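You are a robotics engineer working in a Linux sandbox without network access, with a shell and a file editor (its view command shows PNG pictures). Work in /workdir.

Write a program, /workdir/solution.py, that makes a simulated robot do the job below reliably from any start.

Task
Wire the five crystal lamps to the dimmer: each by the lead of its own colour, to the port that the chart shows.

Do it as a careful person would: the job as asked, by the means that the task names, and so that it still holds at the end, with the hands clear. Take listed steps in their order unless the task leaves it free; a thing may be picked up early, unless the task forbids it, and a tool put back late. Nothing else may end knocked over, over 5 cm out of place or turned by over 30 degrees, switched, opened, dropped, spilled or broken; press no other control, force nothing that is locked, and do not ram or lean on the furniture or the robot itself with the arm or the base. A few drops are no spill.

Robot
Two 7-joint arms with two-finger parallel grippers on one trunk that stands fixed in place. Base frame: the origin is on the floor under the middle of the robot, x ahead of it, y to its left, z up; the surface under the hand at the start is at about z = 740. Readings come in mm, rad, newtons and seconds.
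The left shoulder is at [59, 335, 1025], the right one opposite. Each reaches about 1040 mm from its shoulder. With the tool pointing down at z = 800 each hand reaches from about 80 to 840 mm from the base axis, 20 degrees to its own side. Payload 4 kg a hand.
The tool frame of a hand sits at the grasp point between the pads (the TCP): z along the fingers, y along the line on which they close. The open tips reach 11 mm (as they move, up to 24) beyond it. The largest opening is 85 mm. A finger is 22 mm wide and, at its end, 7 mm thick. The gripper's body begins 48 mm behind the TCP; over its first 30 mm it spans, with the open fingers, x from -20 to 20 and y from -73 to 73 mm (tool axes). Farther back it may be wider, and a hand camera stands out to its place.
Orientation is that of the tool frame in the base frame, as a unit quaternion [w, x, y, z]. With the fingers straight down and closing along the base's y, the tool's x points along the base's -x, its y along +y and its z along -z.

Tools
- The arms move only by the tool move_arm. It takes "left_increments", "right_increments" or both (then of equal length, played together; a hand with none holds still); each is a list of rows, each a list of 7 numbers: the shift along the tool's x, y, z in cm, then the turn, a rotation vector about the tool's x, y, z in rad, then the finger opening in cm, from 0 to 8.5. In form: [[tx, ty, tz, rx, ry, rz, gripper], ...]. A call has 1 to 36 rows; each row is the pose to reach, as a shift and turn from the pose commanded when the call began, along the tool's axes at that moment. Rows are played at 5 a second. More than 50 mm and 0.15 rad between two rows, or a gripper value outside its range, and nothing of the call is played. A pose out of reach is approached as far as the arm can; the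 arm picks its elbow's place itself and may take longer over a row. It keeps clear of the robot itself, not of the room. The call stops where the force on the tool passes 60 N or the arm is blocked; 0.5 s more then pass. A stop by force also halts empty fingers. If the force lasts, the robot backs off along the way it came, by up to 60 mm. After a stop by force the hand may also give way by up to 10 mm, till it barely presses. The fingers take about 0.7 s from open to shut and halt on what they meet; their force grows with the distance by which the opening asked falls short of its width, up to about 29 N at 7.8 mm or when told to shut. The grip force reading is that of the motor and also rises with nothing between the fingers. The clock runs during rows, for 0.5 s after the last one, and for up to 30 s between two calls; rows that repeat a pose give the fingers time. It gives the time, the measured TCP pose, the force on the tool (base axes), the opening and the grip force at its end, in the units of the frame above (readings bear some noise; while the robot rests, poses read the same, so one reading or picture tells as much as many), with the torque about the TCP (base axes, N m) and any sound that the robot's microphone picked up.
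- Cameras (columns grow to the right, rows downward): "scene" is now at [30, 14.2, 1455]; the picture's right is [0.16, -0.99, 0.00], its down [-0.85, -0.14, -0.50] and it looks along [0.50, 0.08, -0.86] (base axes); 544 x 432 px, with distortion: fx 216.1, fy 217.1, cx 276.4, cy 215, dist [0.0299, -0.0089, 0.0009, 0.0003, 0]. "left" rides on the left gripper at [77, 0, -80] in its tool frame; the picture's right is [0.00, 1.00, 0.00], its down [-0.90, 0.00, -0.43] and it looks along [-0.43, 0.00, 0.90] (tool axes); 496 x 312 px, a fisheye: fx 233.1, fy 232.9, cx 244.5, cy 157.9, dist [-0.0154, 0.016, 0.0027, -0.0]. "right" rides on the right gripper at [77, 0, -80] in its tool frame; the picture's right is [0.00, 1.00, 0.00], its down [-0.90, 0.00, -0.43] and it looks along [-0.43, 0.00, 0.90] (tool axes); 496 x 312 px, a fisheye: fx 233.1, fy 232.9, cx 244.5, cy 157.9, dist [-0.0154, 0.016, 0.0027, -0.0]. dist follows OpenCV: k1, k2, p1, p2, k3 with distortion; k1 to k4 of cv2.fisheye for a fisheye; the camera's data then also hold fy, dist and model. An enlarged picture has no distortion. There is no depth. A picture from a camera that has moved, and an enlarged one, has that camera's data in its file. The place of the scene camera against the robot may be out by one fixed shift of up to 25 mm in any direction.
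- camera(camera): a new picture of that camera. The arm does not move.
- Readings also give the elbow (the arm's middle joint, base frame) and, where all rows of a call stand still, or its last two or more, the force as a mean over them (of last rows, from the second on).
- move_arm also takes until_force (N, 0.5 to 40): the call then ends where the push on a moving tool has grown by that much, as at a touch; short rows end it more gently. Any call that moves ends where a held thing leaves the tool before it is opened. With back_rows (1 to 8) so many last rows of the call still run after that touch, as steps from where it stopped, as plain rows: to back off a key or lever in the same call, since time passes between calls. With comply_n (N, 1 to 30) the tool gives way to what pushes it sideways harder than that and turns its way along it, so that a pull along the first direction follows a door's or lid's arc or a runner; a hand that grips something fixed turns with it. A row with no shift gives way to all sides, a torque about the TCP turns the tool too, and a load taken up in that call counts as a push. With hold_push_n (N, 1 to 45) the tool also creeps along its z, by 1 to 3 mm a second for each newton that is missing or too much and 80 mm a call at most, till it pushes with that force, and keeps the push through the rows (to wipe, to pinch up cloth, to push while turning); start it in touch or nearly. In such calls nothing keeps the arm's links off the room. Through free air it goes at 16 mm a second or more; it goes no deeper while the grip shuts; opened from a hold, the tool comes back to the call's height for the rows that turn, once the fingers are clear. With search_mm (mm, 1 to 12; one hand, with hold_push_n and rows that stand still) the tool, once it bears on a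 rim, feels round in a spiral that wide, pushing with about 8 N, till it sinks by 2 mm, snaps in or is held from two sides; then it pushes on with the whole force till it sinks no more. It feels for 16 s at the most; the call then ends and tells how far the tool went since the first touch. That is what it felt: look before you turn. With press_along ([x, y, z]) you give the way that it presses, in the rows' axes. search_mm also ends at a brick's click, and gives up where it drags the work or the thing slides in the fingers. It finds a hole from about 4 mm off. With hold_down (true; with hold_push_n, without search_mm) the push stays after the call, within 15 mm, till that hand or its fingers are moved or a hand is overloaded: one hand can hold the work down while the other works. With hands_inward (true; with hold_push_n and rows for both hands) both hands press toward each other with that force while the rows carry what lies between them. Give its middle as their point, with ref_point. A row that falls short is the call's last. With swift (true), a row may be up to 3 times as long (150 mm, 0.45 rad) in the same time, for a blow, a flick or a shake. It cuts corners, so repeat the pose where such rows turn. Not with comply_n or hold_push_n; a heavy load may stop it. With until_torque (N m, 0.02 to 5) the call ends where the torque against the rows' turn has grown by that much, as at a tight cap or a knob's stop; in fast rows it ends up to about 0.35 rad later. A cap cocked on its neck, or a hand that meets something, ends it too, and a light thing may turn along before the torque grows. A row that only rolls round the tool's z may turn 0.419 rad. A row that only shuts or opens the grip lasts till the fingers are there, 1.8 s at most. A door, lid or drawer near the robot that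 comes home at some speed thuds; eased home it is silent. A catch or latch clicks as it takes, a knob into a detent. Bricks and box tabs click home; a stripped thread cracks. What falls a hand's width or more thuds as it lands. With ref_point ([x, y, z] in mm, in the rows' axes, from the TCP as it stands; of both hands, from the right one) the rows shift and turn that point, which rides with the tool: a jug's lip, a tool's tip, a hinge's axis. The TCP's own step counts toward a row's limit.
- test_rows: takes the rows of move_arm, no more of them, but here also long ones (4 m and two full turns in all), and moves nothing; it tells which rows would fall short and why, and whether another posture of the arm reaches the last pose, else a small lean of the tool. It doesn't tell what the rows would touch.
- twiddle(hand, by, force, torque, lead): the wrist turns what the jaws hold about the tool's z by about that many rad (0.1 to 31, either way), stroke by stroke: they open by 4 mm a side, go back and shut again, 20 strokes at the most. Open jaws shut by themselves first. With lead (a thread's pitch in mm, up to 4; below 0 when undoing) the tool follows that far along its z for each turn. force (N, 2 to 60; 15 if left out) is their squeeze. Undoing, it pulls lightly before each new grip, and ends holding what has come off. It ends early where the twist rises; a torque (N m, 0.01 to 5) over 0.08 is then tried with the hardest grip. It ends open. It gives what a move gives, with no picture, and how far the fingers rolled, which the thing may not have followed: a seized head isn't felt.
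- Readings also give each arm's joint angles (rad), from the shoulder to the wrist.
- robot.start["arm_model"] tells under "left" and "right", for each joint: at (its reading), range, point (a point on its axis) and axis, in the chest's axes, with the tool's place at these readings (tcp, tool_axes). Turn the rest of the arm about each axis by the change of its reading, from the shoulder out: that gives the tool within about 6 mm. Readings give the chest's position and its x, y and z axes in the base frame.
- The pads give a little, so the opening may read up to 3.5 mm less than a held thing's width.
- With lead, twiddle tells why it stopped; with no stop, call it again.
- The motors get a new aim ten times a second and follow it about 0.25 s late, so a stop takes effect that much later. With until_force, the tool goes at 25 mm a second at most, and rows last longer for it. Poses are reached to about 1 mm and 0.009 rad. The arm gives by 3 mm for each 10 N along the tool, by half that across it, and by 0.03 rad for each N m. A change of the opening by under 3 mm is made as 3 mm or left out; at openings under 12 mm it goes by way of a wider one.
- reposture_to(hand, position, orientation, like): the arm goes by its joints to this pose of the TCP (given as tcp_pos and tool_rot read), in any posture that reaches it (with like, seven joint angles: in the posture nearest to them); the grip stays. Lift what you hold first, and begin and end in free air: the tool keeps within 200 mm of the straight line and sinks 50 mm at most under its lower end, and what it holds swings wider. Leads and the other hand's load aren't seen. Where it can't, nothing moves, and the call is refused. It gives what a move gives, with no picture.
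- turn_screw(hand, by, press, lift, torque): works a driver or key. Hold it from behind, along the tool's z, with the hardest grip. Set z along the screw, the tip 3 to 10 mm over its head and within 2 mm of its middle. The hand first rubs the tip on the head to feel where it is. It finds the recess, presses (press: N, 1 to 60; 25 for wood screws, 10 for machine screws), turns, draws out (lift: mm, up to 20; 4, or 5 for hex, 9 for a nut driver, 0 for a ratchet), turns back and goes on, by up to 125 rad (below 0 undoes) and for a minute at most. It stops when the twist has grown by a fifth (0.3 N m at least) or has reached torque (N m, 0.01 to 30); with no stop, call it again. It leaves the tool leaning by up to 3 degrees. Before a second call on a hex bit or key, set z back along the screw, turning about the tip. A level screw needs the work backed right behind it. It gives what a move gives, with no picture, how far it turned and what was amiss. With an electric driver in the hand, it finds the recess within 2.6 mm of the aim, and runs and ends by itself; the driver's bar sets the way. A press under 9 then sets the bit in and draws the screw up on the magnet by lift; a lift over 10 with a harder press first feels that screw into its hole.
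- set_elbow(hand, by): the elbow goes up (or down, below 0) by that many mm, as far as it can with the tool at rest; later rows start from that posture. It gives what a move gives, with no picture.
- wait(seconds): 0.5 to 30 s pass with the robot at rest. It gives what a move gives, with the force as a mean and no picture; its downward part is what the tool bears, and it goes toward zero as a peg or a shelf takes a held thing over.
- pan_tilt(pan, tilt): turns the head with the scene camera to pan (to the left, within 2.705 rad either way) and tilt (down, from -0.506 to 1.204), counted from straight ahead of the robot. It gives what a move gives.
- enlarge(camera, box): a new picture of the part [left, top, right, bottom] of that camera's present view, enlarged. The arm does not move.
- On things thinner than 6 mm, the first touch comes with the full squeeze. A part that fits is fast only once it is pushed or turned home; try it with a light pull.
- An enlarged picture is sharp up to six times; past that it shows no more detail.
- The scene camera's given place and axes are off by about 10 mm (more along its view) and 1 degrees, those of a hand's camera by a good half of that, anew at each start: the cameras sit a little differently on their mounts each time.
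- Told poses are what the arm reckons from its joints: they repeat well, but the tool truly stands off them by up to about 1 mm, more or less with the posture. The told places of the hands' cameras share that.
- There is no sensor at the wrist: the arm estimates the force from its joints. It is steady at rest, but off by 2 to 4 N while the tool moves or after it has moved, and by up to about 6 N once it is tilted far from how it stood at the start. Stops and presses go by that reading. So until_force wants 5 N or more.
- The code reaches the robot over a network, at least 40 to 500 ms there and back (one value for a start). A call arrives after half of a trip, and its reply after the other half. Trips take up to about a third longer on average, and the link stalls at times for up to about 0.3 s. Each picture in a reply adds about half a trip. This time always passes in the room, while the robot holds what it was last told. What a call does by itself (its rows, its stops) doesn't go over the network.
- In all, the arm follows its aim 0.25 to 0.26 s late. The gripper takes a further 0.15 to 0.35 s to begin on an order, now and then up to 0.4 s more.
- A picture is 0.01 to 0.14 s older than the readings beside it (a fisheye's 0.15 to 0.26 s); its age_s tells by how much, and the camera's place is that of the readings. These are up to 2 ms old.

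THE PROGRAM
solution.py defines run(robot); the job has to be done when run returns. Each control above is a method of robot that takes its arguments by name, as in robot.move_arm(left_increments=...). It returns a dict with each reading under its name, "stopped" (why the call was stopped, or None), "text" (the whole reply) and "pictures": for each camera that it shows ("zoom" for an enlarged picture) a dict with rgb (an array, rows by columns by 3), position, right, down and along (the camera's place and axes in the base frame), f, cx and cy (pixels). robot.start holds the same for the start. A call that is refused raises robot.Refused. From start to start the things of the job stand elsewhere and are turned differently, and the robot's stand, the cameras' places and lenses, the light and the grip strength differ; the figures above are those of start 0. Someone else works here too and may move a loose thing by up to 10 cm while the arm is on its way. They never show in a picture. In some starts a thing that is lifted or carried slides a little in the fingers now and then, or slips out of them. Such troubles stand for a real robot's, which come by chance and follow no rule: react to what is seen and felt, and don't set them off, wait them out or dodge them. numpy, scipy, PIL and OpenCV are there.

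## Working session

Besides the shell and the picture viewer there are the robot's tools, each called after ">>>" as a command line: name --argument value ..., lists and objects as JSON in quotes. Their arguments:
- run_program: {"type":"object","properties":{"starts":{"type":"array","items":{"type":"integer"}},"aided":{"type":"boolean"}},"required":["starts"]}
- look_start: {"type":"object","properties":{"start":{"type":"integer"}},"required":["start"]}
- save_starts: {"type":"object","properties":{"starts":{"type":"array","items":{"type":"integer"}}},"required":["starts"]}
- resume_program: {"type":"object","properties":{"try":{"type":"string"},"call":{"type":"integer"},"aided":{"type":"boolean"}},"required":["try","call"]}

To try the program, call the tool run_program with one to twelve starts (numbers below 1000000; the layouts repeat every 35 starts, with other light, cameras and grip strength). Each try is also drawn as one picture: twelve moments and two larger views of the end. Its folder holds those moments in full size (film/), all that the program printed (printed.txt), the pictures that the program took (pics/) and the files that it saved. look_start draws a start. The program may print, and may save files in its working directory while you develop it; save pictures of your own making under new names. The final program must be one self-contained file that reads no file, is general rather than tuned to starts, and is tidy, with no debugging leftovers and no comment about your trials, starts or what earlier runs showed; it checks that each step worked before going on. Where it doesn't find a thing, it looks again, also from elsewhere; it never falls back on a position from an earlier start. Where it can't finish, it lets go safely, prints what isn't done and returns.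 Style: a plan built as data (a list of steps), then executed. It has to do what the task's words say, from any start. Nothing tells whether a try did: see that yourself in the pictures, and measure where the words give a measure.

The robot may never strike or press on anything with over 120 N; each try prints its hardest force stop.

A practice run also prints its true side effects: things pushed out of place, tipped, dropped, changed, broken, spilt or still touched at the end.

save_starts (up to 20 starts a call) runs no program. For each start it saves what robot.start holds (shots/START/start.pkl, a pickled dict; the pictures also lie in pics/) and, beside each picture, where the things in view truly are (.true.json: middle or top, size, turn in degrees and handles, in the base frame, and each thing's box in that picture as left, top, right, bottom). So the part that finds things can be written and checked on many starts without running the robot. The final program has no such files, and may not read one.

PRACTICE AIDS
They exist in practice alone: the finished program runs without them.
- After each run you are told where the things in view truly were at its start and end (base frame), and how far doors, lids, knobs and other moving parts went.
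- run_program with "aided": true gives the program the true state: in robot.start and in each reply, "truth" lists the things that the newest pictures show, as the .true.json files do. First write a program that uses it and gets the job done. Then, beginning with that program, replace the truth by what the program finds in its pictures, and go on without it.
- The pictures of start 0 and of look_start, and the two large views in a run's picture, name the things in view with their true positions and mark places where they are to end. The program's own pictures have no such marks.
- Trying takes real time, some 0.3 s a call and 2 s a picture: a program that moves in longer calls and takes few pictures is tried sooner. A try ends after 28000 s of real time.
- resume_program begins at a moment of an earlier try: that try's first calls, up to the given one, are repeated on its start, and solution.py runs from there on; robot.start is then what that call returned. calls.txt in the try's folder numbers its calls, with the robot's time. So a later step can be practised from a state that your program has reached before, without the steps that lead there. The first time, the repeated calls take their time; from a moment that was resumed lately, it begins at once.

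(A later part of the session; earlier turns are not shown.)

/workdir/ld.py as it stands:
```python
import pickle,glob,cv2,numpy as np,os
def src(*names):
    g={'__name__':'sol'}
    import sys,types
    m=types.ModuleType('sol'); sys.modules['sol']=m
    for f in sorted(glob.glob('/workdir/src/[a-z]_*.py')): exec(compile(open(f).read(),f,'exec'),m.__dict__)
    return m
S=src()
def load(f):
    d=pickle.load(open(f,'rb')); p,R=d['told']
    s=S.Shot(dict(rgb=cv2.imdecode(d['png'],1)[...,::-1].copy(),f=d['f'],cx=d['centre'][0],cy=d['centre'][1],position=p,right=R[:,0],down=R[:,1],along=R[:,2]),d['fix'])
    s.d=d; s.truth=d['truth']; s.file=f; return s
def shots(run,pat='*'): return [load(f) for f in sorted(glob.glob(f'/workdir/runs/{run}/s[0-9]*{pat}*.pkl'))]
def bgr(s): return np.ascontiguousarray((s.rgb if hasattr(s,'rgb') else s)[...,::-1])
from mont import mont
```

>>> run_program --starts '[11,12,13,14,15,16,17,18,19]' --aided true

```text
start 11: the program ran to its end; ended at 1686 s after 827 calls; force stops 0; side effects: none; picture: runs/036_start11/film.png
truly, at the start (base frame, mm): orange lead middle [353.0, 95.0, 743.0]; orange plug middle [496.0, 68.0, 747.0], turned -124.0 degrees; orange plug middle [430.0, -28.0, 747.0], turned -124.0 degrees; white lead middle [334.0, -408.0, 742.0]; white plug middle [478.0, -390.0, 747.0], turned -106.0 degrees; white plug middle [446.0, -501.0, 747.0], turned -106.0 degrees; purple lead middle [350.0, -246.0, 744.0]; purple plug middle [465.0, -161.0, 747.0], turned -79.0 degrees; purple plug middle [496.0, -274.0, 747.0], turned -78.0 degrees; blue lead middle [393.0, 253.0, 743.0]; blue plug middle [537.0, 269.0, 747.0], turned -107.0 degrees; blue plug middle [503.0, 158.0, 747.0], turned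 -107.0 degrees; green lead middle [365.0, -138.0, 743.0]; green plug middle [502.0, -91.0, 747.0], turned -94.0 degrees; green plug middle [494.0, -206.0, 747.0], turned -94.0 degrees; selenite lamp middle [683.0, 78.0, 840.0], turned -74.0 degrees
truly, at the end (base frame, mm): orange lead middle [527.0, 21.0, 752.0]; orange plug middle [628.0, 208.0, 770.0], turned -65.0 degrees; orange plug middle [631.0, -116.0, 770.0], turned -66.0 degrees; white lead middle [517.0, -95.0, 751.0]; white plug middle [606.0, 56.0, 770.0], turned -74.0 degrees; white plug middle [662.0, -182.0, 769.0], turned -64.0 degrees; purple lead middle [485.0, -213.0, 749.0]; purple plug middle [615.0, -84.0, 769.0], turned -65.0 degrees; purple plug middle [593.0, -302.0, 769.0], turned -87.0 degrees; blue lead middle [534.0, -300.0, 753.0]; blue plug middle [644.0, -151.0, 767.0], turned -66.0 degrees; blue plug middle [665.0, -406.0, 770.0], turned -93.0 degrees; green lead middle [526.0, -343.0, 754.0]; green plug middle [678.0, -214.0, 769.0], turned -65.0 degrees; green plug middle [598.0, -508.0, 769.0], turned -119.0 degrees; end ball middle [414.0, 510.0, 758.0], turned -90.0 degrees
Looking again: the green plug has slipped out
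Looking again: the right hand was stopped: stopped in row 1 (right hand): the force on the tool changed by as much as was asked; the commanded pose now lies on the row's line, as far along as the tool got
Looking again: the right hand was stopped: stopped in row 1 (right hand): the force on the tool changed by as much as was asked; the commanded pose now lies on the row's line, as far along as the tool got
Looking again: the right hand was stopped: stopped in row 1 (right hand): the force on the tool changed by as much as was asked; the commanded pose now lies on the row's line, as far along as the tool got
Looking again: the right hand was stopped: stopped in row 1 (right hand): the force on the tool changed by as much as was asked; the commanded pose now lies on the row's line, as far along as the tool got
Looking again: the blue plug does not sit cleanly in the fingers
Not done: the blue lead in port 3
1685.4 827

start 12: the program ran to its end; ended at 1034 s after 512 calls; force stops 0; side effects: none; picture: runs/036_start12/film.png
truly, at the start (base frame, mm): orange lead middle [352.0, 113.0, 740.0]; orange plug middle [475.0, 184.0, 747.0], turned -85.0 degrees; orange plug middle [492.0, 71.0, 747.0], turned -83.0 degrees; white lead middle [460.0, -342.0, 743.0]; white plug middle [588.0, -273.0, 747.0], turned -85.0 degrees; white plug middle [598.0, -389.0, 747.0], turned -85.0 degrees; purple lead middle [435.0, -62.0, 743.0]; purple plug middle [576.0, -96.0, 747.0], turned -127.0 degrees; purple plug middle [507.0, -188.0, 747.0], turned -127.0 degrees; blue lead middle [423.0, 318.0, 743.0]; blue plug middle [550.0, 389.0, 747.0], turned -84.0 degrees; blue plug middle [561.0, 273.0, 747.0], turned -84.0 degrees; green lead middle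 [431.0, 95.0, 743.0]; green plug middle [575.0, 114.0, 747.0], turned -103.0 degrees; green plug middle [541.0, 2.0, 747.0], turned -103.0 degrees; amethyst lamp middle [724.0, -150.0, 827.0], turned -90.0 degrees
truly, at the end (base frame, mm): orange lead middle [523.0, 188.0, 751.0]; orange plug middle [643.0, 335.0, 770.0], turned -76.0 degrees; orange plug middle [639.0, 57.0, 769.0], turned -92.0 degrees; white lead middle [534.0, 110.0, 754.0]; white plug middle [673.0, 222.0, 770.0], turned -95.0 degrees; white plug middle [638.0, -15.0, 770.0], turned -90.0 degrees; purple lead middle [519.0, -32.0, 751.0]; purple plug middle [640.0, 92.0, 769.0], turned -90.0 degrees; purple plug middle [645.0, -150.0, 770.0], turned -90.0 degrees; blue lead middle [535.0, -113.0, 754.0]; blue plug middle [639.0, 20.0, 770.0], turned -91.0 degrees; blue plug middle [670.0, -247.0, 770.0], turned -102.0 degrees; green lead middle [564.0, -205.0, 752.0]; green plug middle [638.0, -52.0, 770.0], turned -89.0 degrees; green plug middle [703.0, -369.0, 770.0], turned -122.0 degrees; thumb nut middle [431.0, -585.0, 756.0], turned -90.0 degrees
Looking again: the pin met nothing
All five lamps are wired.
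1029.4 512

start 13: the program ran to its end; ended at 771 s after 407 calls; force stops 0; side effects: none; picture: runs/036_start13/film.png
truly, at the start (base frame, mm): orange lead middle [359.0, 120.0, 743.0]; orange plug middle [499.0, 160.0, 747.0], turned -98.0 degrees; orange plug middle [483.0, 45.0, 747.0], turned -98.0 degrees; white lead middle [384.0, -313.0, 743.0]; white plug middle [524.0, -350.0, 747.0], turned -129.0 degrees; white plug middle [452.0, -441.0, 747.0], turned -129.0 degrees; purple lead middle [393.0, -150.0, 743.0]; purple plug middle [500.0, -50.0, 747.0], turned -72.0 degrees; purple plug middle [539.0, -166.0, 747.0], turned -72.0 degrees; blue lead middle [431.0, 305.0, 743.0]; blue plug middle [566.0, 360.0, 747.0], turned -91.0 degrees; blue plug middle [563.0, 244.0, 747.0], turned -92.0 degrees; green lead middle [398.0, -13.0, 743.0]; green plug middle [542.0, 6.0, 747.0], turned -106.0 degrees; green plug middle [510.0, -106.0, 747.0], turned -105.0 degrees; amethyst lamp middle [667.0, -260.0, 827.0], turned -95.0 degrees
truly, at the end (base frame, mm): orange lead middle [512.0, 109.0, 752.0]; orange plug middle [659.0, 250.0, 770.0], turned -78.0 degrees; orange plug middle [594.0, -41.0, 769.0], turned -99.0 degrees; white lead middle [489.0, 16.0, 752.0]; white plug middle [638.0, 127.0, 770.0], turned -90.0 degrees; white plug middle [585.0, -112.0, 770.0], turned -98.0 degrees; purple lead middle [471.0, -121.0, 750.0]; purple plug middle [599.0, -5.0, 769.0], turned -97.0 degrees; purple plug middle [586.0, -253.0, 769.0], turned -95.0 degrees; blue lead middle [497.0, -222.0, 755.0]; blue plug middle [588.0, -76.0, 769.0], turned -98.0 degrees; blue plug middle [632.0, -366.0, 770.0], turned -93.0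 degrees; green lead middle [482.0, -306.0, 752.0]; green plug middle [579.0, -148.0, 770.0], turned -96.0 degrees; green plug middle [595.0, -480.0, 770.0], turned -103.0 degrees; end ball middle [414.0, 500.0, 758.0], turned -90.0 degrees
All five lamps are wired.
767.5 407

start 14: the program ran to its end; ended at 839 s after 482 calls; force stops 0; side effects: none; picture: runs/036_start14/film.png
truly, at the start (base frame, mm): orange lead middle [396.0, -13.0, 743.0]; orange plug middle [537.0, 23.0, 747.0], turned -100.0 degrees; orange plug middle [517.0, -92.0, 747.0], turned -100.0 degrees; white lead middle [458.0, -422.0, 743.0]; white plug middle [603.0, -413.0, 747.0], turned -110.0 degrees; white plug middle [563.0, -522.0, 747.0], turned -110.0 degrees; purple lead middle [358.0, -245.0, 741.0]; purple plug middle [470.0, -155.0, 747.0], turned -76.0 degrees; purple plug middle [502.0, -262.0, 747.0], turned -73.0 degrees; blue lead middle [363.0, 238.0, 742.0]; blue plug middle [507.0, 248.0, 747.0], turned -109.0 degrees; blue plug middle [470.0, 140.0, 747.0], turned -109.0 degrees; green lead middle [452.0, -68.0, 743.0]; green plug middle [597.0, -60.0, 747.0], turned -110.0 degrees; green plug middle [557.0, -169.0, 747.0], turned -111.0 degrees; selenite lamp middle [724.0, 90.0, 840.0], turned -102.0 degrees
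truly, at the end (base frame, mm): orange lead middle [584.0, 72.0, 751.0]; orange plug middle [702.0, 236.0, 770.0], turned -55.0 degrees; orange plug middle [689.0, -78.0, 770.0], turned -104.0 degrees; white lead middle [540.0, -10.0, 752.0]; white plug middle [644.0, 107.0, 770.0], turned -102.0 degrees; white plug middle [673.0, -148.0, 770.0], turned -104.0 degrees; purple lead middle [542.0, -146.0, 751.0]; purple plug middle [697.0, -44.0, 770.0], turned -102.0 degrees; purple plug middle [620.0, -291.0, 769.0], turned -92.0 degrees; blue lead middle [555.0, -243.0, 751.0]; blue plug middle [681.0, -114.0, 770.0], turned -103.0 degrees; blue plug middle [653.0, -398.0, 769.0], turned -94.0 degrees; green lead middle [553.0, -342.0, 751.0]; green plug middle [664.0, -184.0, 770.0], turned -101.0 degrees; green plug middle [643.0, -519.0, 770.0], turned -92.0 degrees; end ball middle [464.0, 510.0, 758.0], turned -90.0 degrees
Looking again: the green plug does not sit cleanly in the fingers
Looking again: the white lead was not gripped cleanly
All five lamps are wired.
836.6 482

start 15: the program ran to its end; ended at 943 s after 433 calls; force stops 0; side effects: none; picture: runs/036_start15/film.png
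truly, at the start (base frame, mm): orange lead middle [362.0, 96.0, 743.0]; orange plug middle [471.0, 192.0, 747.0], turned -72.0 degrees; orange plug middle [507.0, 82.0, 747.0], turned -72.0 degrees; white lead middle [355.0, -302.0, 743.0]; white plug middle [455.0, -196.0, 747.0], turned -67.0 degrees; white plug middle [501.0, -303.0, 747.0], turned -67.0 degrees; purple lead middle [364.0, -243.0, 743.0]; purple plug middle [471.0, -144.0, 747.0], turned -71.0 degrees; purple plug middle [509.0, -254.0, 747.0], turned -71.0 degrees; blue lead middle [447.0, 412.0, 743.0]; blue plug middle [592.0, 415.0, 747.0], turned -113.0 degrees; blue plug middle [547.0, 307.0, 747.0], turned -113.0 degrees; green lead middle [411.0, -55.0, 742.0]; green plug middle [544.0, -25.0, 747.0], turned -93.0 degrees; green plug middle [538.0, -140.0, 747.0], turned -93.0 degrees; selenite lamp middle [673.0, 187.0, 840.0], turned -85.0 degrees
truly, at the end (base frame, mm): orange lead middle [465.0, 140.0, 751.0]; orange plug middle [583.0, 297.0, 769.0], turned -75.0 degrees; orange plug middle [580.0, 22.0, 769.0], turned -86.0 degrees; white lead middle [475.0, 30.0, 754.0]; white plug middle [591.0, 179.0, 770.0], turned -83.0 degrees; white plug middle [587.0, -51.0, 770.0], turned -84.0 degrees; purple lead middle [483.0, -92.0, 750.0]; purple plug middle [578.0, 57.0, 770.0], turned -85.0 degrees; purple plug middle [623.0, -201.0, 769.0], turned -78.0 degrees; blue lead middle [474.0, -165.0, 754.0]; blue plug middle [584.0, -14.0, 770.0], turned -85.0 degrees; blue plug middle [593.0, -310.0, 770.0], turned -90.0 degrees; green lead middle [519.0, -217.0, 755.0]; green plug middle [589.0, -86.0, 770.0], turned -87.0 degrees; green plug middle [636.0, -408.0, 770.0],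 turned -110.0 degrees; end ball middle [414.0, 550.0, 758.0], turned -90.0 degrees
Looking again: the fingers did not get down to the table
All five lamps are wired.
936.3 433

start 16: the program ran to its end; ended at 1255 s after 679 calls; force stops 0; side effects: none; picture: runs/036_start16/film.png
truly, at the start (base frame, mm): orange lead middle [450.0, 83.0, 743.0]; orange plug middle [574.0, 159.0, 747.0], turned -82.0 degrees; orange plug middle [590.0, 45.0, 747.0], turned -82.0 degrees; white lead middle [438.0, -374.0, 743.0]; white plug middle [578.0, -350.0, 747.0], turned -105.0 degrees; white plug middle [556.0, -461.0, 747.0], turned -104.0 degrees; purple lead middle [503.0, -256.0, 744.0]; purple plug middle [623.0, -171.0, 747.0], turned -77.0 degrees; purple plug middle [643.0, -287.0, 747.0], turned -78.0 degrees; blue lead middle [583.0, 269.0, 743.0]; blue plug middle [685.0, 373.0, 747.0], turned -68.0 degrees; blue plug middle [729.0, 265.0, 747.0], turned -68.0 degrees; green lead middle [469.0, -69.0, 743.0]; green plug middle [602.0, -9.0, 747.0], turned -89.0 degrees; green plug middle [603.0, -125.0, 747.0], turned -89.0 degrees; selenite lamp middle [784.0, 124.0, 840.0], turned -88.0 degrees
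truly, at the end (base frame, mm): orange lead middle [624.0, 101.0, 751.0]; orange plug middle [780.0, 240.0, 770.0], turned -74.0 degrees; orange plug middle [690.0, -36.0, 770.0], turned -78.0 degrees; white lead middle [604.0, -46.0, 756.0]; white plug middle [702.0, 120.0, 770.0], turned -85.0 degrees; white plug middle [706.0, -107.0, 770.0], turned -77.0 degrees; purple lead middle [633.0, -110.0, 765.0]; purple plug middle [681.0, -2.0, 769.0], turned -75.0 degrees; purple plug middle [773.0, -224.0, 770.0], turned -87.0 degrees; blue lead middle [585.0, -219.0, 753.0]; blue plug middle [698.0, -72.0, 770.0], turned -77.0 degrees; blue plug middle [707.0, -354.0, 770.0], turned -91.0 degrees; green lead middle [628.0, -299.0, 750.0]; green plug middle [713.0, -142.0, 769.0], turned -76.0 degrees; green plug middle [766.0, -453.0, 770.0], turned -116.0 degrees; end ball middle [514.0, 500.0, 758.0], turned -90.0 degrees
Looking again: the fingers did not get down to the table
Looking again: the blue plug does not sit cleanly in the fingers
Could not inspect the connections: the right hand was stopped: stopped in row 2 (right hand): the force on the tool changed by as much as was asked; the commanded pose now lies on the row's line, as far along as the tool got
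Could not inspect the connections: the right hand was stopped: stopped in row 2 (right hand): the force on the tool changed by as much as was asked; the commanded pose now lies on the row's line, as far along as the tool got
Could not inspect the connections: the purple lead was not gripped cleanly
All five lamps are wired.
1254.7 679

start 17: the program ran to its end; ended at 1724 s after 841 calls; force stops 0; side effects: none; picture: runs/036_start17/film.png
truly, at the start (base frame, mm): orange lead middle [399.0, 181.0, 743.0]; orange plug middle [542.0, 156.0, 747.0], turned -124.0 degrees; orange plug middle [478.0, 58.0, 747.0], turned -120.0 degrees; white lead middle [332.0, -232.0, 743.0]; white plug middle [458.0, -157.0, 747.0], turned -74.0 degrees; white plug middle [469.0, -263.0, 747.0], turned -83.0 degrees; purple lead middle [439.0, 23.0, 744.0]; purple plug middle [578.0, 34.0, 747.0], turned -105.0 degrees; purple plug middle [548.0, -79.0, 747.0], turned -105.0 degrees; blue lead middle [327.0, 195.0, 743.0]; blue plug middle [439.0, 288.0, 747.0], turned -74.0 degrees; blue plug middle [471.0, 179.0, 747.0], turned -76.0 degrees; green lead middle [424.0, -140.0, 743.0]; green plug middle [515.0, -26.0, 747.0], turned -62.0 degrees; green plug middle [569.0, -129.0, 747.0], turned -63.0 degrees; selenite lamp middle [679.0, 216.0, 840.0], turned -108.0 degrees
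truly, at the end (base frame, mm): orange lead middle [515.0, 207.0, 751.0]; orange plug middle [651.0, 343.0, 770.0], turned -87.0 degrees; orange plug middle [609.0, 61.0, 769.0], turned -88.0 degrees; white lead middle [385.0, -27.0, 737.0]; white plug middle [275.0, -10.0, 592.0], turned -13.0 degrees; white plug middle [613.0, -12.0, 770.0], turned -84.0 degrees; purple lead middle [480.0, -12.0, 752.0]; purple plug middle [606.0, 96.0, 769.0], turned -86.0 degrees; purple plug middle [600.0, -137.0, 769.0], turned -90.0 degrees; blue lead middle [523.0, -23.0, 762.0]; blue plug middle [610.0, 25.0, 769.0], turned -88.0 degrees; blue plug middle [611.0, -205.0, 770.0], turned -113.0 degrees; green lead middle [515.0, -201.0, 754.0]; green plug middle [616.0, -47.0, 770.0], turned -86.0 degrees; green plug middle [637.0, -362.0, 770.0], turned -103.0 degrees; thumb nut middle [381.0, -585.0, 756.0], turned -90.0 degrees
Looking again: the left hand was stopped: stopped in row 5 (left hand): the force on the tool changed by as much as was asked; the commanded pose now lies on the row's line, as far along as the tool got
Looking again: the left hand was stopped: stopped in row 2 (left hand): the force on the tool changed by as much as was asked; the commanded pose now lies on the row's line, as far along as the tool got
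Looking again: the left hand was stopped: stopped in row 2 (left hand): the force on the tool changed by as much as was asked; the commanded pose now lies on the row's line, as far along as the tool got
Looking again: the left hand was stopped: stopped in row 2 (left hand): the force on the tool changed by as much as was asked; the commanded pose now lies on the row's line, as far along as the tool got
Looking again: the white plug does not sit cleanly in the fingers
Looking again: the white plug is not where it was seen
Looking again: the white plug can't be got at
Looking again: the white plug can't be got at
Looking again: the white plug is not where it was seen
Looking again: the white plug is not where it was seen
Could not connect the white lead: the white lead is not fully plugged in
Looking again: the green plug could not be made out
Looking again: the white plug can't be got at
Looking again: the white plug can't be got at
Looking again: the white plug is not where it was seen
Looking again: the white plug can't be got at
Looking again: the white plug can't be got at
Looking again: the white plug is not where it was seen
Looking again: the white plug can't be got at
Looking again: the white plug can't be got at
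Looking again: the white plug is not where it was seen
Looking again: the white plug is not where it was seen
Could not connect the white lead: the white lead is not fully plugged in
Looking again: the white plug is not where it was seen
Looking again: the white plug is not where it was seen
Looking again: the white plug is not where it was seen
Looking again: the white plug is not where it was seen
Looking again: the white plug can't be got at
Looking again: the white plug can't be got at
Looking again: the white plug is not where it was seen
Looking again: the white plug is not where it was seen
Could not connect the white lead: the white lead is not fully plugged in
Not done: the white lead in its lamp
1723.9 841

start 18: the program ran to its end; ended at 867 s after 410 calls; force stops 0; side effects: none; picture: runs/036_start18/film.png
truly, at the start (base frame, mm): orange lead middle [357.0, -19.0, 743.0]; orange plug middle [447.0, 92.0, 747.0], turned -60.0 degrees; orange plug middle [504.0, -6.0, 747.0], turned -64.0 degrees; white lead middle [422.0, -414.0, 743.0]; white plug middle [532.0, -320.0, 747.0], turned -73.0 degrees; white plug middle [566.0, -431.0, 747.0], turned -73.0 degrees; purple lead middle [389.0, -273.0, 743.0]; purple plug middle [470.0, -153.0, 747.0], turned -57.0 degrees; purple plug middle [532.0, -250.0, 747.0], turned -57.0 degrees; blue lead middle [351.0, 336.0, 743.0]; blue plug middle [494.0, 358.0, 747.0], turned -105.0 degrees; blue plug middle [465.0, 246.0, 747.0], turned -105.0 degrees; green lead middle [378.0, -35.0, 743.0]; green plug middle [505.0, 46.0, 747.0], turned -80.0 degrees; green plug middle [512.0, -71.0, 747.0], turned -77.0 degrees; amethyst lamp middle [653.0, -201.0, 827.0], turned -85.0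 degrees
truly, at the end (base frame, mm): orange lead middle [496.0, 158.0, 751.0]; orange plug middle [606.0, 332.0, 770.0], turned -73.0 degrees; orange plug middle [601.0, 5.0, 769.0], turned -89.0 degrees; white lead middle [535.0, -15.0, 765.0]; white plug middle [621.0, 172.0, 770.0], turned -77.0 degrees; white plug middle [606.0, -68.0, 769.0], turned -86.0 degrees; purple lead middle [465.0, -84.0, 751.0]; purple plug middle [599.0, 40.0, 769.0], turned -86.0 degrees; purple plug middle [573.0, -209.0, 769.0], turned -86.0 degrees; blue lead middle [525.0, -145.0, 759.0]; blue plug middle [604.0, -32.0, 769.0], turned -87.0 degrees; blue plug middle [652.0, -308.0, 770.0], turned -92.0 degrees; green lead middle [541.0, -226.0, 764.0]; green plug middle [608.0, -104.0, 769.0], turned -87.0 degrees; green plug middle [644.0, -417.0, 770.0], turned -100.0 degrees; end ball middle [414.0, 550.0, 758.0], turned -90.0 degrees
All five lamps are wired.
861.6 410

start 19: the program ran to its end; ended at 738 s after 415 calls; force stops 0; side effects: none; picture: runs/036_start19/film.png
truly, at the start (base frame, mm): orange lead middle [400.0, 21.0, 744.0]; orange plug middle [472.0, 147.0, 747.0], turned -54.0 degrees; orange plug middle [542.0, 53.0, 747.0], turned -53.0 degrees; white lead middle [420.0, -461.0, 743.0]; white plug middle [547.0, -390.0, 747.0], turned -84.0 degrees; white plug middle [559.0, -505.0, 747.0], turned -84.0 degrees; purple lead middle [364.0, -122.0, 743.0]; purple plug middle [532.0, -76.0, 747.0], turned -89.0 degrees; purple plug middle [455.0, -196.0, 747.0], turned -88.0 degrees; blue lead middle [360.0, 304.0, 743.0]; blue plug middle [497.0, 350.0, 747.0], turned -95.0 degrees; blue plug middle [487.0, 234.0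, 747.0], turned -95.0 degrees; green lead middle [391.0, -113.0, 743.0]; green plug middle [502.0, -39.0, 747.0], turned -87.0 degrees; green plug middle [542.0, -148.0, 747.0], turned -83.0 degrees; selenite lamp middle [681.0, 123.0, 840.0], turned -87.0 degrees
truly, at the end (base frame, mm): orange lead middle [553.0, 61.0, 764.0]; orange plug middle [618.0, 273.0, 770.0], turned -71.0 degrees; orange plug middle [599.0, -31.0, 769.0], turned -79.0 degrees; white lead middle [479.0, -1.0, 754.0]; white plug middle [600.0, 117.0, 770.0], turned -86.0 degrees; white plug middle [608.0, -102.0, 771.0], turned -82.0 degrees; purple lead middle [487.0, -133.0, 754.0]; purple plug middle [594.0, 6.0, 770.0], turned -81.0 degrees; purple plug middle [571.0, -234.0, 769.0], turned -94.0 degrees; blue lead middle [487.0, -216.0, 758.0]; blue plug middle [603.0, -66.0, 770.0], turned -81.0 degrees; blue plug middle [602.0, -360.0, 770.0], turned -89.0 degrees; green lead middle [544.0, -251.0, 765.0]; green plug middle [614.0, -136.0, 769.0], turned -84.0 degrees; green plug middle [590.0, -462.0, 770.0], turned -95.0 degrees; end ball middle [414.0, 500.0, 758.0], turned -90.0 degrees
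All five lamps are wired.
735.9 415
```

```bash
cd /workdir; python3 sm.py 036 bad | cut -c1-420
```

```text
== 036_start11 17 moves; peaks 17 12 5 16 16 18 12 10 15 8 13 24 18 18 18
c143 s50 gr (539,-80|72) opt[96.5,14,70] r0.1,light,y-0.4 re(544,-128|0) spot(496,-140|5) !green plug has slipped out
c159 s55 gr !MOVED dimmer (618.7,-128.4,770.0|1.9) (604.7 (544,-108|66) fill0.68 opt[288,359,70] !DRAW green (544,-108|66) 94 <r0,cord,y0> (506,-181|58) (401,-215|23) cord 0.000 r0.1,cord w3.1
c176 s60 gr (463,-169|53) opt[59.5,14,70] r0.1,light re(542,-181|0) r0.1 p-4.0 sh11.4 r0.1 p-4.6 sh11.6 H =>5 16N FAIL re(554,-230|0) r0.1 p-6.9 sh12.0 r0.1 sh5.6 !NOTHELD =>5 16N FAIL re(446,-218|0) r0.1 sh5.2 r0.1 sh8.2 spot(510
c273 s76 gr (521,-253|6) r0.1 spot(546,-338|0) !right row 1 (right hand); commanded pose now
c292 s82 gr (547,-338|-1) r0.1 spot(558,-421|0) !TIGHT right 2.5 1 !lay_down right row 1 (right hand); commanded !TIGHT right 0.61 2 !right row 1 (right hand); commanded pose now
c312 s88 gr (548,-338|1) opt[50,14,70] r0.1,light re(558,-385|-22) r0.1 spot(558,-433|0) !TIGHT right 0.87 1 !lay_down right row 1 (right hand); commanded !TIGHT right 0.79 2 !right row 1 (right hand); commanded pose now
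c339 s95 gr (546,-336|-0) opt[50,64,70] r0.1 !NOTHELD =>5 18N
c374 s102 or (430,-28|-34) l0.1 !NOHOLE (608.2,-157.8,770.0|23.4) [[609.0 -15 H =>2 12N
c536 s139 bl (447,-26|98) opt[254.2,14,70] r0.1,light,y-0.4 p11.5 sh4.0 re(535,-37|28) r0.1 p6.3 sh3.6 r0.1 p6.3 sh-4.0 !NOTHELD =>3 24N FAIL re(535,-37|28) r0.1 p6.3 sh-10.0 r0.1 p4.6 sh12.0 !blue plug does not sit cleanly in fin
c599 s150 bl (515,-54|58) l0.1 p9.7 =>3 18N FAIL re(517,-227|-11) l0.1 =>3 18N FAIL re(566,-179|-22) l0.1 p4.6 sh3.8 l0.1 p4.6 sh8.4 =>3 18N FAIL l0.1 sh7.4 l0.1 p-3.4 !AG- l0.1 sh-4.4 l0.1 !AG- l0.1 !AG- !MOVED dimmer (640.3,-145
c827 t1685 !END [the blue lead in port 3]
== 036_start12 13 moves; peaks 9 19 17 15 9 16 7 13 17 25 14
c58 s30 or (492,71|6) l0.1 !NOHOLE (649.8,21.2,770.0|-2.0) [[651.5 93.5  H =>2 9N
c293 s85 bl (540,166|77) l0.1 !NOHOLE (650.0,22.1,770.0|-2.0) [[648.5 -14.6 H =>3 13N
c371 s105 wh (556,-206|-83) opt[56.2,14,70] r0.1,light p7.4 re(599,-122|-17) r0.1 p7.4 sh-4.8 r0.1 p8.0 sh-6.2 !NOHOLE (649.9,21.3,770.0|-2.0) [] H =>4 25N FAIL re(421,-110|-51) r0.1 sh-8.0 r0.1 sh-12.0 !NOHOLE (651.2,21.5,770.0|-
c463 s120 wh (446,-132|-89) r0.1 !NOHOLE (655.0,20.9,770.0|-0.9) [] H =>4 14N
c512 t1029 !END []
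== 036_start13 11 moves; peaks 14 13 9 9 10 10 10 14 12 15
c181 s58 or (483,44|-7) l0.1 !NOHOLE (603.9,-78.2,770.0|-7.5) [[605.1 -78. H =>2 10N
c275 s80 wh (473,-278|-87) r0.1 p3.4 !NOHOLE (604.8,-78.5,770.0|-7.5) [[604.0 -78. H =>4 14N
c407 t768 !END []
== 036_start14 12 moves; peaks 15 16 14 8 9 19 19 8 9 19
c84 s36 gr (556,-138|61) opt[43.2,14,70] r0.1,light,y-0.2 w12.4 re(603,-149|22) r0.1 p3.4 sh-4.4 r0.1 sh12.0 !green plug does not sit cleanly in fingers
c289 s80 bl !MOVED dimmer (681.3,-115.4,770.0|-10.2) (688 (471,140|-19) r0.1 =>L 19N
c395 s103 wh (520,-321|-80) fill0.82 opt[203.5,14,70] r0.1,light sh-5.2 re(602,-233|22) r0.1 p5.7 sh10.4 r0.1 w0.000 !white lead was not gripped cleanly
c417 s109 wh (584,-229|-26) r0.1 !NOHOLE (688.4,-113.6,770.0|-15.1) [] H =>4 19N FAIL r0.1 !AG+
c482 t837 !END []
== 036_start15 12 moves; peaks 10 15 13 19 5 13 16 16 13 12
c128 s46 or (506,81|18) l0.1 !NOHOLE (598.2,-13.3,770.0|5.0) [[598.3 -13.1 H =>2 13N
c221 s68 wh (476,-224|-63) r0.1 !NOHOLE (598.4,-13.0,770.0|4.7) [[606.3 -86.0 H =>4 13N
c322 s90 bl (546,307|-22) opt[11.5,14,70] !high [1.5 -1.2 21.0] [-2.7 -0.10 6.6] stoppe !fingers did not get down to table
c378 s106 bl (459,114|87) opt[79.2,14,70] l0.1,light re(526,81|22) l0.1 p7.4 !NOHOLE (600.7,-14.3,770.0|4.7) [] H =>3 12N
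c433 t936 !END []
== 036_start16 19 moves; peaks 11 17 13 14 15 9 16 12 16 16 7 21
c56 s29 gr (602,-125|0) r0.1 !NOHOLE (778.6,-460.0,770.0|-26.7) [] =>L 11N
c133 s48 or (589,44|7) l0.1 !NOHOLE (711.6,-68.2,770.0|11.7) [[695.5 1.6  H =>2 13N
c214 s68 wh (554,-455|-60) r0.1 !NOHOLE (712.9,-68.4,770.0|13.1) [[714.0 -68. H =>4 15N
c249 s76 wh (641,-115|16) opt[116.2,14,70] l0.17,light,y-0.2 p4.6 re(602,-81|0) !high [-1.8 -1.5 9.1] [-3.7 2.9 12.6] None !fingers did not get down to table
c300 s89 pu (605,-211|-46) fill0.82 opt[124.5,112.2,70] !DRAW purple (605,-211|-46) 144 <r0,cord,y0> (592,-70|-75) (450,-23|-41) cord 0.000 r0.1,cord w3.1
c331 s99 pu (513,-103|-64) l0.1 !NOTHELD =>1 16N
c367 s106 pu (625,-161|-60) fill0.83 opt[3.5,22.2,70] r0.1 p6.9 =>L 12N FAIL re(663,-236|0) r0.1 sh-4.2 r0.1 =>L 16N FAIL r0.1 p-4.0 sh-9.8 r0.1 p-5.2 !AG- r0.1 p-5.2 sh-3.4 r0.1 p-4.6 !AG- r0.1 p-5.2 sh-7.6 r0.1 !AG-
c550 s135 bl (545,64|92) opt[97.2,14,70] l0.1,light sh-12.0 re(519,-20|22) l0.1 p-6.9 sh10.4 !blue plug does not sit cleanly in fingers
c569 s141 bl (505,-34|80) r0.1,y-0.4 H =>3 7N !STEP inspect connections right row 2 (right  !MOVED? purple (788.8,-235.9,770.0|8.1) None !STEP inspect connections right row 2 (right  !MOVED? purple (788.8,-235.9,770.0|8.1) None r0
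c679 t1255 !END []
== 036_start17 53 moves; peaks 14 12 20 12 9 18 16 18 21
c160 s52 bl (412,169|97) opt[50,14,70] l0.1,light re(427,111|0) l0.1 !NOHOLE (621.2,27.9,770.0|0.9) [[622.2 -8.2 7 H =>3 12N
c266 s75 wh (446,-166|8) opt[100,23,70] l0.1,light re(559,-80|0) l0.1 spot(487,27|0) !left row 5 (left hand); commanded pose now l
c289 s81 wh !MOVED? blue (622.2,-257.0,770.0|0.3) (497.6, (450,-252|-71) r0.1 !NOHOLE (621.6,27.6,770.0|0.9) [[623.1 -43.9  H =>4 16N
c328 s89 wh !MOVED? blue (622.2,-257.0,770.0|0.3) None (491,31|-0) l0.1 spot(547,148|0) !lay_down left row 1 (left hand); commanded p !left row 2 (left hand); commanded pose now l
c346 s94 wh !MOVED? blue (622.2,-257.0,770.0|0.3) None (490,34|-1) opt[50,14,70] l0.1,light re(547,148|0) !lay_down left row 3 (left hand); commanded p l0.1 spot(547,196|0) !lay_down left row 1 (left hand); commanded p !left row 2
c371 s100 wh !MOVED? blue (622.2,-257.0,770.0|0.3) None (490,37|-1) opt[50,64,70] l0.1 spot(547,196|0) !lay_down left row 1 (left hand); commanded p !left row 2 (left hand); commanded pose now l
c388 s105 wh !MOVED? blue (622.2,-257.0,770.0|0.3) None (489,41|-2) opt[150,64,70] l0.1,light p4.6 re(535,196|0) !lay_down left row 2 (left hand); commanded p l0.1 !white plug does not sit cleanly in fingers
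c408 s111 wh !MOVED? blue (622.2,-257.0,770.0|0.3) None (491,44|-1) opt[153.2,114,70] !DRAW white (491,44|-1) 130 <l0,cord,y0> (375,32|23) (286,-88|54) cord 0.000 l0.1,cord w3.2
c424 s116 wh !MOVED? blue (622.2,-257.0,770.0|0.3) None !white plug is not where it was seen
c431 s120 wh !MOVED? blue (622.2,-257.0,770.0|0.3) None !DRAW white (287,-118|-171) 159 <l0,cord,y3> (391,-98|-157) (280,55|-123) cord 0.000 l0.1,cord,y3.1 w2.0 !lay_down left row 2 (left hand); commanded p
c446 s124 wh !MOVED? blue (622.2,-257.0,770.0|0.3) None !DRAW white (723,-211|-1) None None None None !white plug can't be got at
c451 s127 wh !MOVED? blue (622.2,-257.0,770.0|0.3) None !DRAW white (677,-203|-178) None None None None !white plug can't be got at
c454 s130 wh !MOVED? blue (622.2,-257.0,770.0|0.3) None !white plug is not where it was seen
c459 s134 wh !MOVED? blue (622.2,-257.0,770.0|0.3) None !DRAW white (287,-105|180) 160 <l0,cord,y3> (393,-96|-160) (281,56|-126) cord 3.2 l0.1,cord,y3.1 w2.0 !lay_down left row 2 (left hand); commanded p
c474 s138 wh !MOVED? blue (622.2,-257.0,770.0|0.3) None !white plug is not where it was seen !STEP connect white lead white lead is not fu
c481 s142 gr !MOVED? blue (622.2,-257.0,770.0|0.3) None (532,-17|19) fill0.54 !green plug could not be made out
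c488 s146 gr !MOVED? blue (622.2,-257.0,770.0|0.3) None !DRAW green (575,-127|30) 70 <l0,cord,y0> (509,-157|19) (419,-157|-0) cord 0.000 l0.1,cord w3.2
c502 s150 gr !MOVED? blue (622.2,-257.0,770.0|0.3) None (485,-158|1) r0.1 =>L 18N
c532 s157 gr !MOVED? blue (622.2,-257.0,770.0|0.3) None !DRAW green (537,-19|52) 154 <r0,cord,y0> (450,-133|51) (362,-254|54) cord 0.000 r0.1,cord w2.9
c546 s161 gr !MOVED? blue (622.2,-257.0,770.0|0.3) None (443,-140|55) r0.1 p3.4 H =>5 21N !MOVED? blue (622.2,-257.0,770.0|0.3) None
c591 s171 wh !MOVED? blue (622.2,-257.0,770.0|0.3) None !DRAW white (287,-94|-177) 116 <l0,cord,y3> (322,-94|-180) (294,-180|145) cord 0.000 l0.1,cord,y3.1 w2.3 !lay_down left row 3 (left hand); commanded p
c604 s175 wh !MOVED? blue (622.2,-257.0,770.0|0.3) None !DRAW white (723,-212|-4) None None None None !white plug can't be got at
c609 s178 wh !MOVED? blue (622.2,-257.0,770.0|0.3) None !DRAW white (676,-203|178) None None None None !white plug can't be got at
c612 s181 wh !MOVED? blue (622.2,-257.0,770.0|0.3) None !white plug is not where it was seen
c617 s185 wh !MOVED? blue (622.2,-257.0,770.0|0.3) None !DRAW white (287,-94|-179) 116 <l0,cord,y3> (322,-93|-175) (295,-7|-141) cord 0.000 l0.1,cord,y3.1 w2.3 !lay_down left row 4 (left hand); commanded p
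c632 s189 wh !MOVED? blue (622.2,-257.0,770.0|0.3) None !DRAW white (723,-212|-4) None None None None !white plug can't be got at
c637 s192 wh !MOVED? blue (622.2,-257.0,770.0|0.3) None !DRAW white (676,-203|-177) None None None None !white plug can't be got at
c640 s195 wh !MOVED? blue (622.2,-257.0,770.0|0.3) None !white plug is not where it was seen
c645 s199 wh !MOVED? blue (622.2,-257.0,770.0|0.3) None !DRAW white (287,-92|-176) 112 <l0,cord,y3> (322,-90|-179) (294,-176|145) cord 0.000 l0.1,cord,y3.1 w2.3 !lay_down left row 3 (left hand); commanded p
c660 s203 wh !MOVED? blue (622.2,-257.0,770.0|0.3) None !DRAW white (723,-210|-5) None None None None !white plug can't be got at
c665 s206 wh !MOVED? blue (622.2,-257.0,770.0|0.3) None !DRAW white (676,-203|176) None None None None !white plug can't be got at
c668 s209 wh !MOVED? blue (622.2,-257.0,770.0|0.3) None !white plug is not where it was seen
c673 s213 wh !MOVED? blue (622.2,-257.0,770.0|0.3) None !DRAW white (287,-92|180) 118 <l0,cord,y3> (322,-92|180) (322,-2|-145) cord 0.000 l0.1,cord,y3.1 w2.3
c688 s217 wh !MOVED? blue (622.2,-257.0,770.0|0.3) None !white plug is not where it was seen !STEP connect white lead white lead is not fu !MOVED? blue (622.2,-257.0,770.0|0.3) None
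c700 s224 wh !MOVED? blue (622.2,-257.0,770.0|0.3) None !DRAW white (287,-18|163) 113 <l0,cord,y3> (320,-29|162) (320,-99|128) cord 0.000 l0.1,cord,y3.1 w2.0 !lay_down left row 5 (left hand); commanded p
c713 s228 wh !MOVED? blue (622.2,-257.0,770.0|0.3) None !white plug is not where it was seen
c720 s232 wh !MOVED? blue (622.2,-257.0,770.0|0.3) None !DRAW white (288,-22|158) 103 <l0,cord,y3> (321,-36|153) (299,-103|119) cord 0.000 l0.1,cord,y3.1 w2.3 !lay_down left row 2 (left hand); commanded p
c735 s236 wh !MOVED? blue (622.2,-257.0,770.0|0.3) None !white plug is not where it was seen
c742 s240 wh !MOVED? blue (622.2,-257.0,770.0|0.3) None !DRAW white (287,-23|159) 103 <l0,cord,y3> (318,-36|153) (297,-103|119) cord 0.000 l0.1,cord,y3.1 w2.3 !lay_down left row 2 (left hand); commanded p
c757 s244 wh !MOVED? blue (622.2,-257.0,770.0|0.3) None !white plug is not where it was seen
c764 s248 wh !MOVED? blue (622.2,-257.0,770.0|0.3) None !DRAW white (287,-23|159) 103 <l0,cord,y3> (321,-38|153) (299,-105|119) cord 0.000 l0.1,cord,y3.1 w2.3 !lay_down left row 2 (left hand); commanded p
c779 s252 wh !MOVED? blue (622.2,-257.0,770.0|0.3) None !white plug is not where it was seen
c786 s256 wh !MOVED? blue (622.2,-257.0,770.0|0.3) None !DRAW white (287,-24|159) 103 <l0,cord,y3> (319,-37|153) (297,-104|119) cord 0.000 l0.1,cord,y3.1 w2.3 !lay_down left row 3 (left hand); commanded p
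c801 s260 wh !MOVED? blue (622.2,-257.0,770.0|0.3) None !DRAW white (723,-210|-5) None None None None !white plug can't be got at
c806 s263 wh !MOVED? blue (622.2,-257.0,770.0|0.3) None !DRAW white (676,-203|177) None None None None !white plug can't be got at
c809 s266 wh !MOVED? blue (622.2,-257.0,770.0|0.3) None !white plug is not where it was seen
c814 s270 wh !MOVED? blue (622.2,-257.0,770.0|0.3) None !DRAW white (287,-24|158) 103 <l0,cord,y3> (319,-37|154) (297,-104|120) cord 0.000 l0.1,cord,y3.1 w2.0 !lay_down left row 2 (left hand); commanded p
c829 s274 wh !MOVED? blue (622.2,-257.0,770.0|0.3) None !white plug is not where it was seen !STEP connect white lead white lead is not fu !MOVED? blue (622.2,-257.0,770.0|0.3) None
c841 t1724 !END [the white lead in its lamp]
== 036_start18 11 moves; peaks 8 13 10 6 18 11 9 11 14 5
c208 s65 gr (520,-15|80) opt[50,14,70] l0.1,light p3.4 re(565,-40|45) l0.1 !NOHOLE (615.1,-28.5,770.0|1.3) [[615.0 -29.0 =>5 11N
c248 s74 bl (465,245|-14) opt[84,17,70] r0.1,light,y0.2 re(520,187|0) r0.1 !NOHOLE (669.1,-308.6,770.0|0.0) [] !NOHOLE (669.1,-308.6,770.0|0.0) [] =>L 9N
c337 s96 wh (601,-454|-51) r0.1 p4.6 !NOHOLE (618.8,-30.8,770.0|3.3) [] H =>4 14N
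c410 t862 !END []
== 036_start19 10 moves; peaks 18 14 15 11 14 19 16 7 12 5
c125 s44 or (541,53|36) l0.1 !NOHOLE (618.2,-63.4,770.0|9.4) [[619.4 -63.0 H =>2 15N
c192 s59 gr (506,-53|-46) r0.1 !NOHOLE (619.2,-62.7,770.0|9.0) [[618.9 -64.4 H =>5 14N
c289 s81 bl (472,23|76) l0.1 !NOHOLE (618.6,-64.4,770.0|8.4) [[625.1 -98.6 H =>3 7N
c367 s98 wh (494,-292|-74) r0.1 !NOHOLE (619.6,-62.8,770.0|9.0) [] H =>4 5N
c415 t736 !END []
```

```bash
cd /workdir; cat lg.sh; cat sv.py; ./lg.sh 036_start11 140 345 "   to " | cut -c1-260
```

```text
#!/bin/bash
# lg.sh run from to
awk -v a=$2 -v b=$3 '{n=substr($1,2)+0; if(n>=a&&n<=b) print}' /workdir/runs/$1/log.txt | grep -v -E "parked|STATE${4:+|$4}" | sed 's/,746.8|/|/g; s/,770.0|/|/g; s/0\.000/0/g; s/the //g' | cut -c1-${W:-165}
import sys
from ld import *
# sv.py run cols scale n1 n2 ...
run=sys.argv[1]; ims=[]
for n in sys.argv[4:]:
    r=run
    if ':' in n: r,n=n.split(':')
    f=glob.glob(f'/workdir/runs/{r}/s{int(n):03d}_*.pkl')[0]
    im=bgr(load(f)).copy(); cv2.putText(im,r[-7:]+' '+os.path.basename(f)[:-4],(2,12),0,0.45,(0,255,255),1); ims.append(im)
mont(ims,'/workdir/v/a.png',int(sys.argv[2]),float(sys.argv[3]))
c142 s50 t263   RESULT green lead in its lamp right True depth 0.18 stuck True roll 0
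c148 s53 t276 loose green [(538.7,-84.4|67.5)]
c150 s54 t282 examine green <r0.1,firm,y-0.2> head (538.7,-84.4|67.5) fine (539.1,-80.4|72.5) 0.92 [T [0.06 1.1 0.20] -0.48 90]
c150 s54 t282   options [96.5 14.0 70]
c153 s54 t289   shut <r0.1,light,y-0.4> 13.3 [-2.4 0 5.5] [0.67 1.3 1.5]
c154 s55 t289   hold 13.3 0.009 2.6 -0 [T [0.75 -0.86 0.20] -1.6 90]
c155 s55 t292   retake (544.7,-128.4|0.0)
c155 s55 t292   spot (496.7,-140.4|5.7)
c156 s55 t296   short right [4.0 3.5 -0.60] [7.7 6.6 -0.60] ints allow a turn about tool's z of: [6.283, -1.222] chest position: [0.1, 0.2, 1024.6] chest axes: [[1.0
c159 s55 t301 TROUBLE green plug has slipped out
c161 s55 t315   short right [-3.8 0.60 4.0] [-0.60 -1.0 -0.60] 37.0] right joints allow a turn about tool's z of: [5.76, -1.396] chest position: [-0.1, 0.1, 1024.6] 
c165 s58 t317 MOVED dimmer (618.7,-128.4|1.9) (604.7,-157.8|22.0)
c165 s58 t317 loose green [(546.7,-101.8|52.5)]
c167 s59 t322 examine green <r0.1,firm,y-0.2> head (546.7,-101.8|52.5) fine (544.6,-108.0|66.8) 0.68 [T [-0.21 0.54 0.20] -0.84 90]
c167 s59 t322   options [288.0 359.0 70]
c167 s59 t322 DRAW green (544.6,-108.0|66.8) 94.4 <r0.1,cord,y0.0> (506.2,-181.2|58.1) (401.6,-215.2|23.8)
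c169 s60 t325   cord (508.8,-182.8|58.5) 0
c172 s60 t332   shut <r0.1,cord,y0.0> 3.1 [1.0 -0.20 4.4] [-0.34 1.1 1.1]
c181 s63 t356 loose green [(464.7,-169.8|52.5)]
c183 s64 t362 examine green <r0.1,firm,y0.0> head (464.7,-169.8|52.5) fine (463.7,-169.5|53.8) 0.92 [T [-0.79 0.30 0.20] 0.16 90]
c183 s64 t362   options [59.5 14.0 70]
c186 s64 t369   shut <r0.1,light,y0.0> 13.5 [1.0 0 1.2] [-0.78 0.67 -0.18]
c187 s65 t369   hold 13.5 0 0.80 2.9 [T [0.015 0.22 0.20] -0.84 90]
c188 s65 t371   retake (542.7,-181.8|0.0)
c193 s65 t383   shut <r0.1,firm,y0.0> 13.5 [-0.10 0.20 3.4] [-0.40 -0.49 1.2]
c194 s66 t383   hold 13.5 0 11.4 -4.0 [T [12.2 0.05 0.20] -0.78 90]
c197 s66 t388   shut <r0.1,firm,y0.0> 13.5 [-1.4 0.70 3.3] [-0.80 -0.06 1.3]
c198 s67 t388   hold 13.5 0 11.6 -4.6 [T [12.8 0.15 0.20] -0.78 90]
c200 s67 t395   sight green lead in port 5 90 28.0 -17.4 36.1
c201 s68 t395   hole 5 [-1.1 0.026 0] [22.0 21.7] [T [[lamp dimmer [655.0 -138.0 774.0] 21.0]]]
c203 s68 t402   holder left 5 [96.1 [26.3 75 -12.0 0 0.30 0.20]]
c205 s68 t408   touched [0.69 -0.53 -0.27] [-1.8 -2.1 0.60]
c206 s68 t410   HELD True [0.69 -0.73 -0.27] [-5.5 1.1 12.6]
c207 s69 t410   hold 13.3 0.007 10.2 8.6 [T [12.7 -0.15 -2.7] 0.44 86]
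c207 s69 t410   lined [] [0.70 -0.40 0.40]
c216 s69 t430   RESULT green lead in port 5 right False depth -19.7 stuck False roll 0
c219 s69 t436   retake (554.1,-230.0|0.0)
c224 s69 t445   shut <r0.1,firm,y0.0> 13.5 [1.3 0 3.9] [-0.83 1.2 1.1]
c225 s70 t445   hold 13.5 0 12.0 -6.9 [T [14.0 -0.40 0.20] -0.99 90]
c228 s70 t450   shut <r0.1,firm,y0.0> 13.5 [-0.60 -0.80 2.1] [-0.53 -0.20 1.1]
c229 s71 t450   hold 13.5 0 5.6 -0 [T [4.0 -0.20 0.20] 0.011 90]
c231 s71 t458   sight green lead in port 5 90 -28.0 18.2 46.5
c232 s72 t458   hole 5 [0.59 -0.15 0] [21.7 22.0] 
c234 s72 t464   holder left 5 [85.9 [18.6 75 -72.0 0 0.45 0.40]]
c236 s72 t472   touched [0.14 0.40 -0.89] [-1.7 -0.20 0.70]
c237 s72 t474   HELD False [-0.06 0.10 -0.89] [-5.4 2.8 11.4]
c238 s73 t474   hold 13.3 0 6.2 -0.57 [T [4.6 -0.027 -0.70] 0.30 90]
c238 s73 t474   lined [] [1.6 0.10 0.10]
c252 s73 t492   RESULT green lead in port 5 right False depth -29.1 stuck False roll 0
c255 s73 t498   retake (446.3,-218.1|0.0)
c260 s73 t513   shut <r0.1,firm,y0.0> 13.3 [0.90 1.2 1.0] [-0.92 1.1 1.3]
c261 s74 t513   hold 13.3 0 5.2 0.57 [T [3.9 0.14 0.20] -0.55 90]
c264 s74 t518   shut <r0.1,firm,y0.0> 13.5 [0.30 0.20 0.50] [-0.92 0.34 1.3]
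c265 s75 t518   hold 13.5 0 8.2 -0 [T [6.7 -0.13 0.20] -1.5 90]
c267 s75 t528   sight green lead in port 5 90 28.0 -18.5 46.7
c268 s76 t528   hole 5 [5.9 -1.4 0] [22.0 23.4] [T [[lamp dimmer [659.0 -136.0 774.0] 23.0]]]
c270 s76 t534   spot (510.7,-253.9|-17.2)
c273 s76 t542 TROUBLE right hand was stopped: stopped in row 1 (right hand): force on tool changed by as much as was asked; commanded pose now lies on row's line, as
c278 s79 t555 loose green [(524.7,-251.9|7.5)]
c280 s80 t560 examine green <r0.1,firm,y0.0> head (524.7,-251.9|7.5) fine (521.8,-253.8|6.8) 0.92 [T [-0.85 -0.14 0.20] 0.15 90]
c280 s80 t560   options [0 14.0 70]
c283 s80 t568   shut <r0.1,firm,y0.0> 13.5 [1.2 0.30 4.2] [-0.24 0.58 1.3]
c284 s81 t568   hold 13.5 0 0.60 0.57 [T [-0.73 0.27 0.20] 0.15 90]
c286 s81 t577   sight green lead in port 5 90 -28.0 18.2 46.7
c287 s82 t577   hole 5 [0.10 -0.34 0] [23.4 23.4] 
c289 s82 t583   spot (546.9,-338.1|0.0)
c292 s82 t594 TROUBLE right hand was stopped: stopped in row 1 (right hand): force on tool changed by as much as was asked; commanded pose now lies on row's line, as
c297 s85 t606 loose green [(548.9,-338.1|0.0)]
c299 s86 t611 examine green <r0.1,firm,y0.0> head (548.9,-338.1|0.0) fine (547.0,-338.7|-1.8) 0.93 [T [-1.0 -0.30 0.20] -0.21 90]
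c299 s86 t611   options [0 14.0 70]
c302 s86 t619   shut <r0.1,firm,y0.0> 13.5 [0.60 -0.10 3.9] [0.12 -0.59 1.3]
c303 s87 t619   hold 13.5 0 0.80 0.57 [T [-1.0 0.29 0.20] 0.79 90]
c305 s87 t629   sight green lead in port 5 90 -28.0 18.2 46.7
c306 s88 t629   hole 5 [-0.07 0.34 0] [23.4 23.4] 
c308 s88 t634   spot (558.7,-421.9|0.0)
c308 s88 t634   TIGHT right 2.5 1
c309 s88 t636   lay_down right hand was stopped: stopped in row 1 (right hand): force on tool changed by as much as was asked; commanded pose now lies on row's line,
c309 s88 t636   TIGHT right 0.61 2
c312 s88 t646 TROUBLE right hand was stopped: stopped in row 1 (right hand): force on tool changed by as much as was asked; commanded pose now lies on row's line, as
c317 s91 t659 loose green [(550.7,-337.9|0.0)]
c319 s92 t664 examine green <r0.1,firm,y0.0> head (550.7,-337.9|0.0) fine (548.2,-338.1|1.5) 0.93 [T [-0.25 0.10 0.20] -0.48 90]
c319 s92 t664   options [50.0 14.0 70]
c322 s92 t671   shut <r0.1,light,y0.0> 13.3 [1.1 0.70 1.4] [0.89 -0.12 1.7]
c323 s93 t671   hold 13.3 0 1.00 0.57 [T [-0.25 0.22 0.20] 0.52 90]
c324 s93 t674   retake (558.7,-385.9|-22.9)
c329 s93 t683   shut <r0.1,firm,y0.0> 13.5 [-0.20 0.70 -0.20] [1.5 -0.019 2.0]
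c330 s94 t683   hold 13.5 0 -0.20 1.1 [T [-1.1 0.31 0.20] 0.41 90]
c332 s94 t694   sight green lead in port 5 90 -28.0 18.2 47.1
c333 s95 t694   hole 5 [-0.28 0.12 0] [23.4 23.4] 
c335 s95 t700   spot (558.4,-433.9|0.0)
c335 s95 t700   TIGHT right 0.87 1
c336 s95 t702   lay_down right hand was stopped: stopped in row 1 (right hand): force on tool changed by as much as was asked; commanded pose now lies on row's line,
c336 s95 t702   TIGHT right 0.79 2
c339 s95 t711 TROUBLE right hand was stopped: stopped in row 1 (right hand): force on tool changed by as much as was asked; commanded pose now lies on row's line, as
c344 s98 t724 loose green [(548.4,-335.9|0.0)]
```

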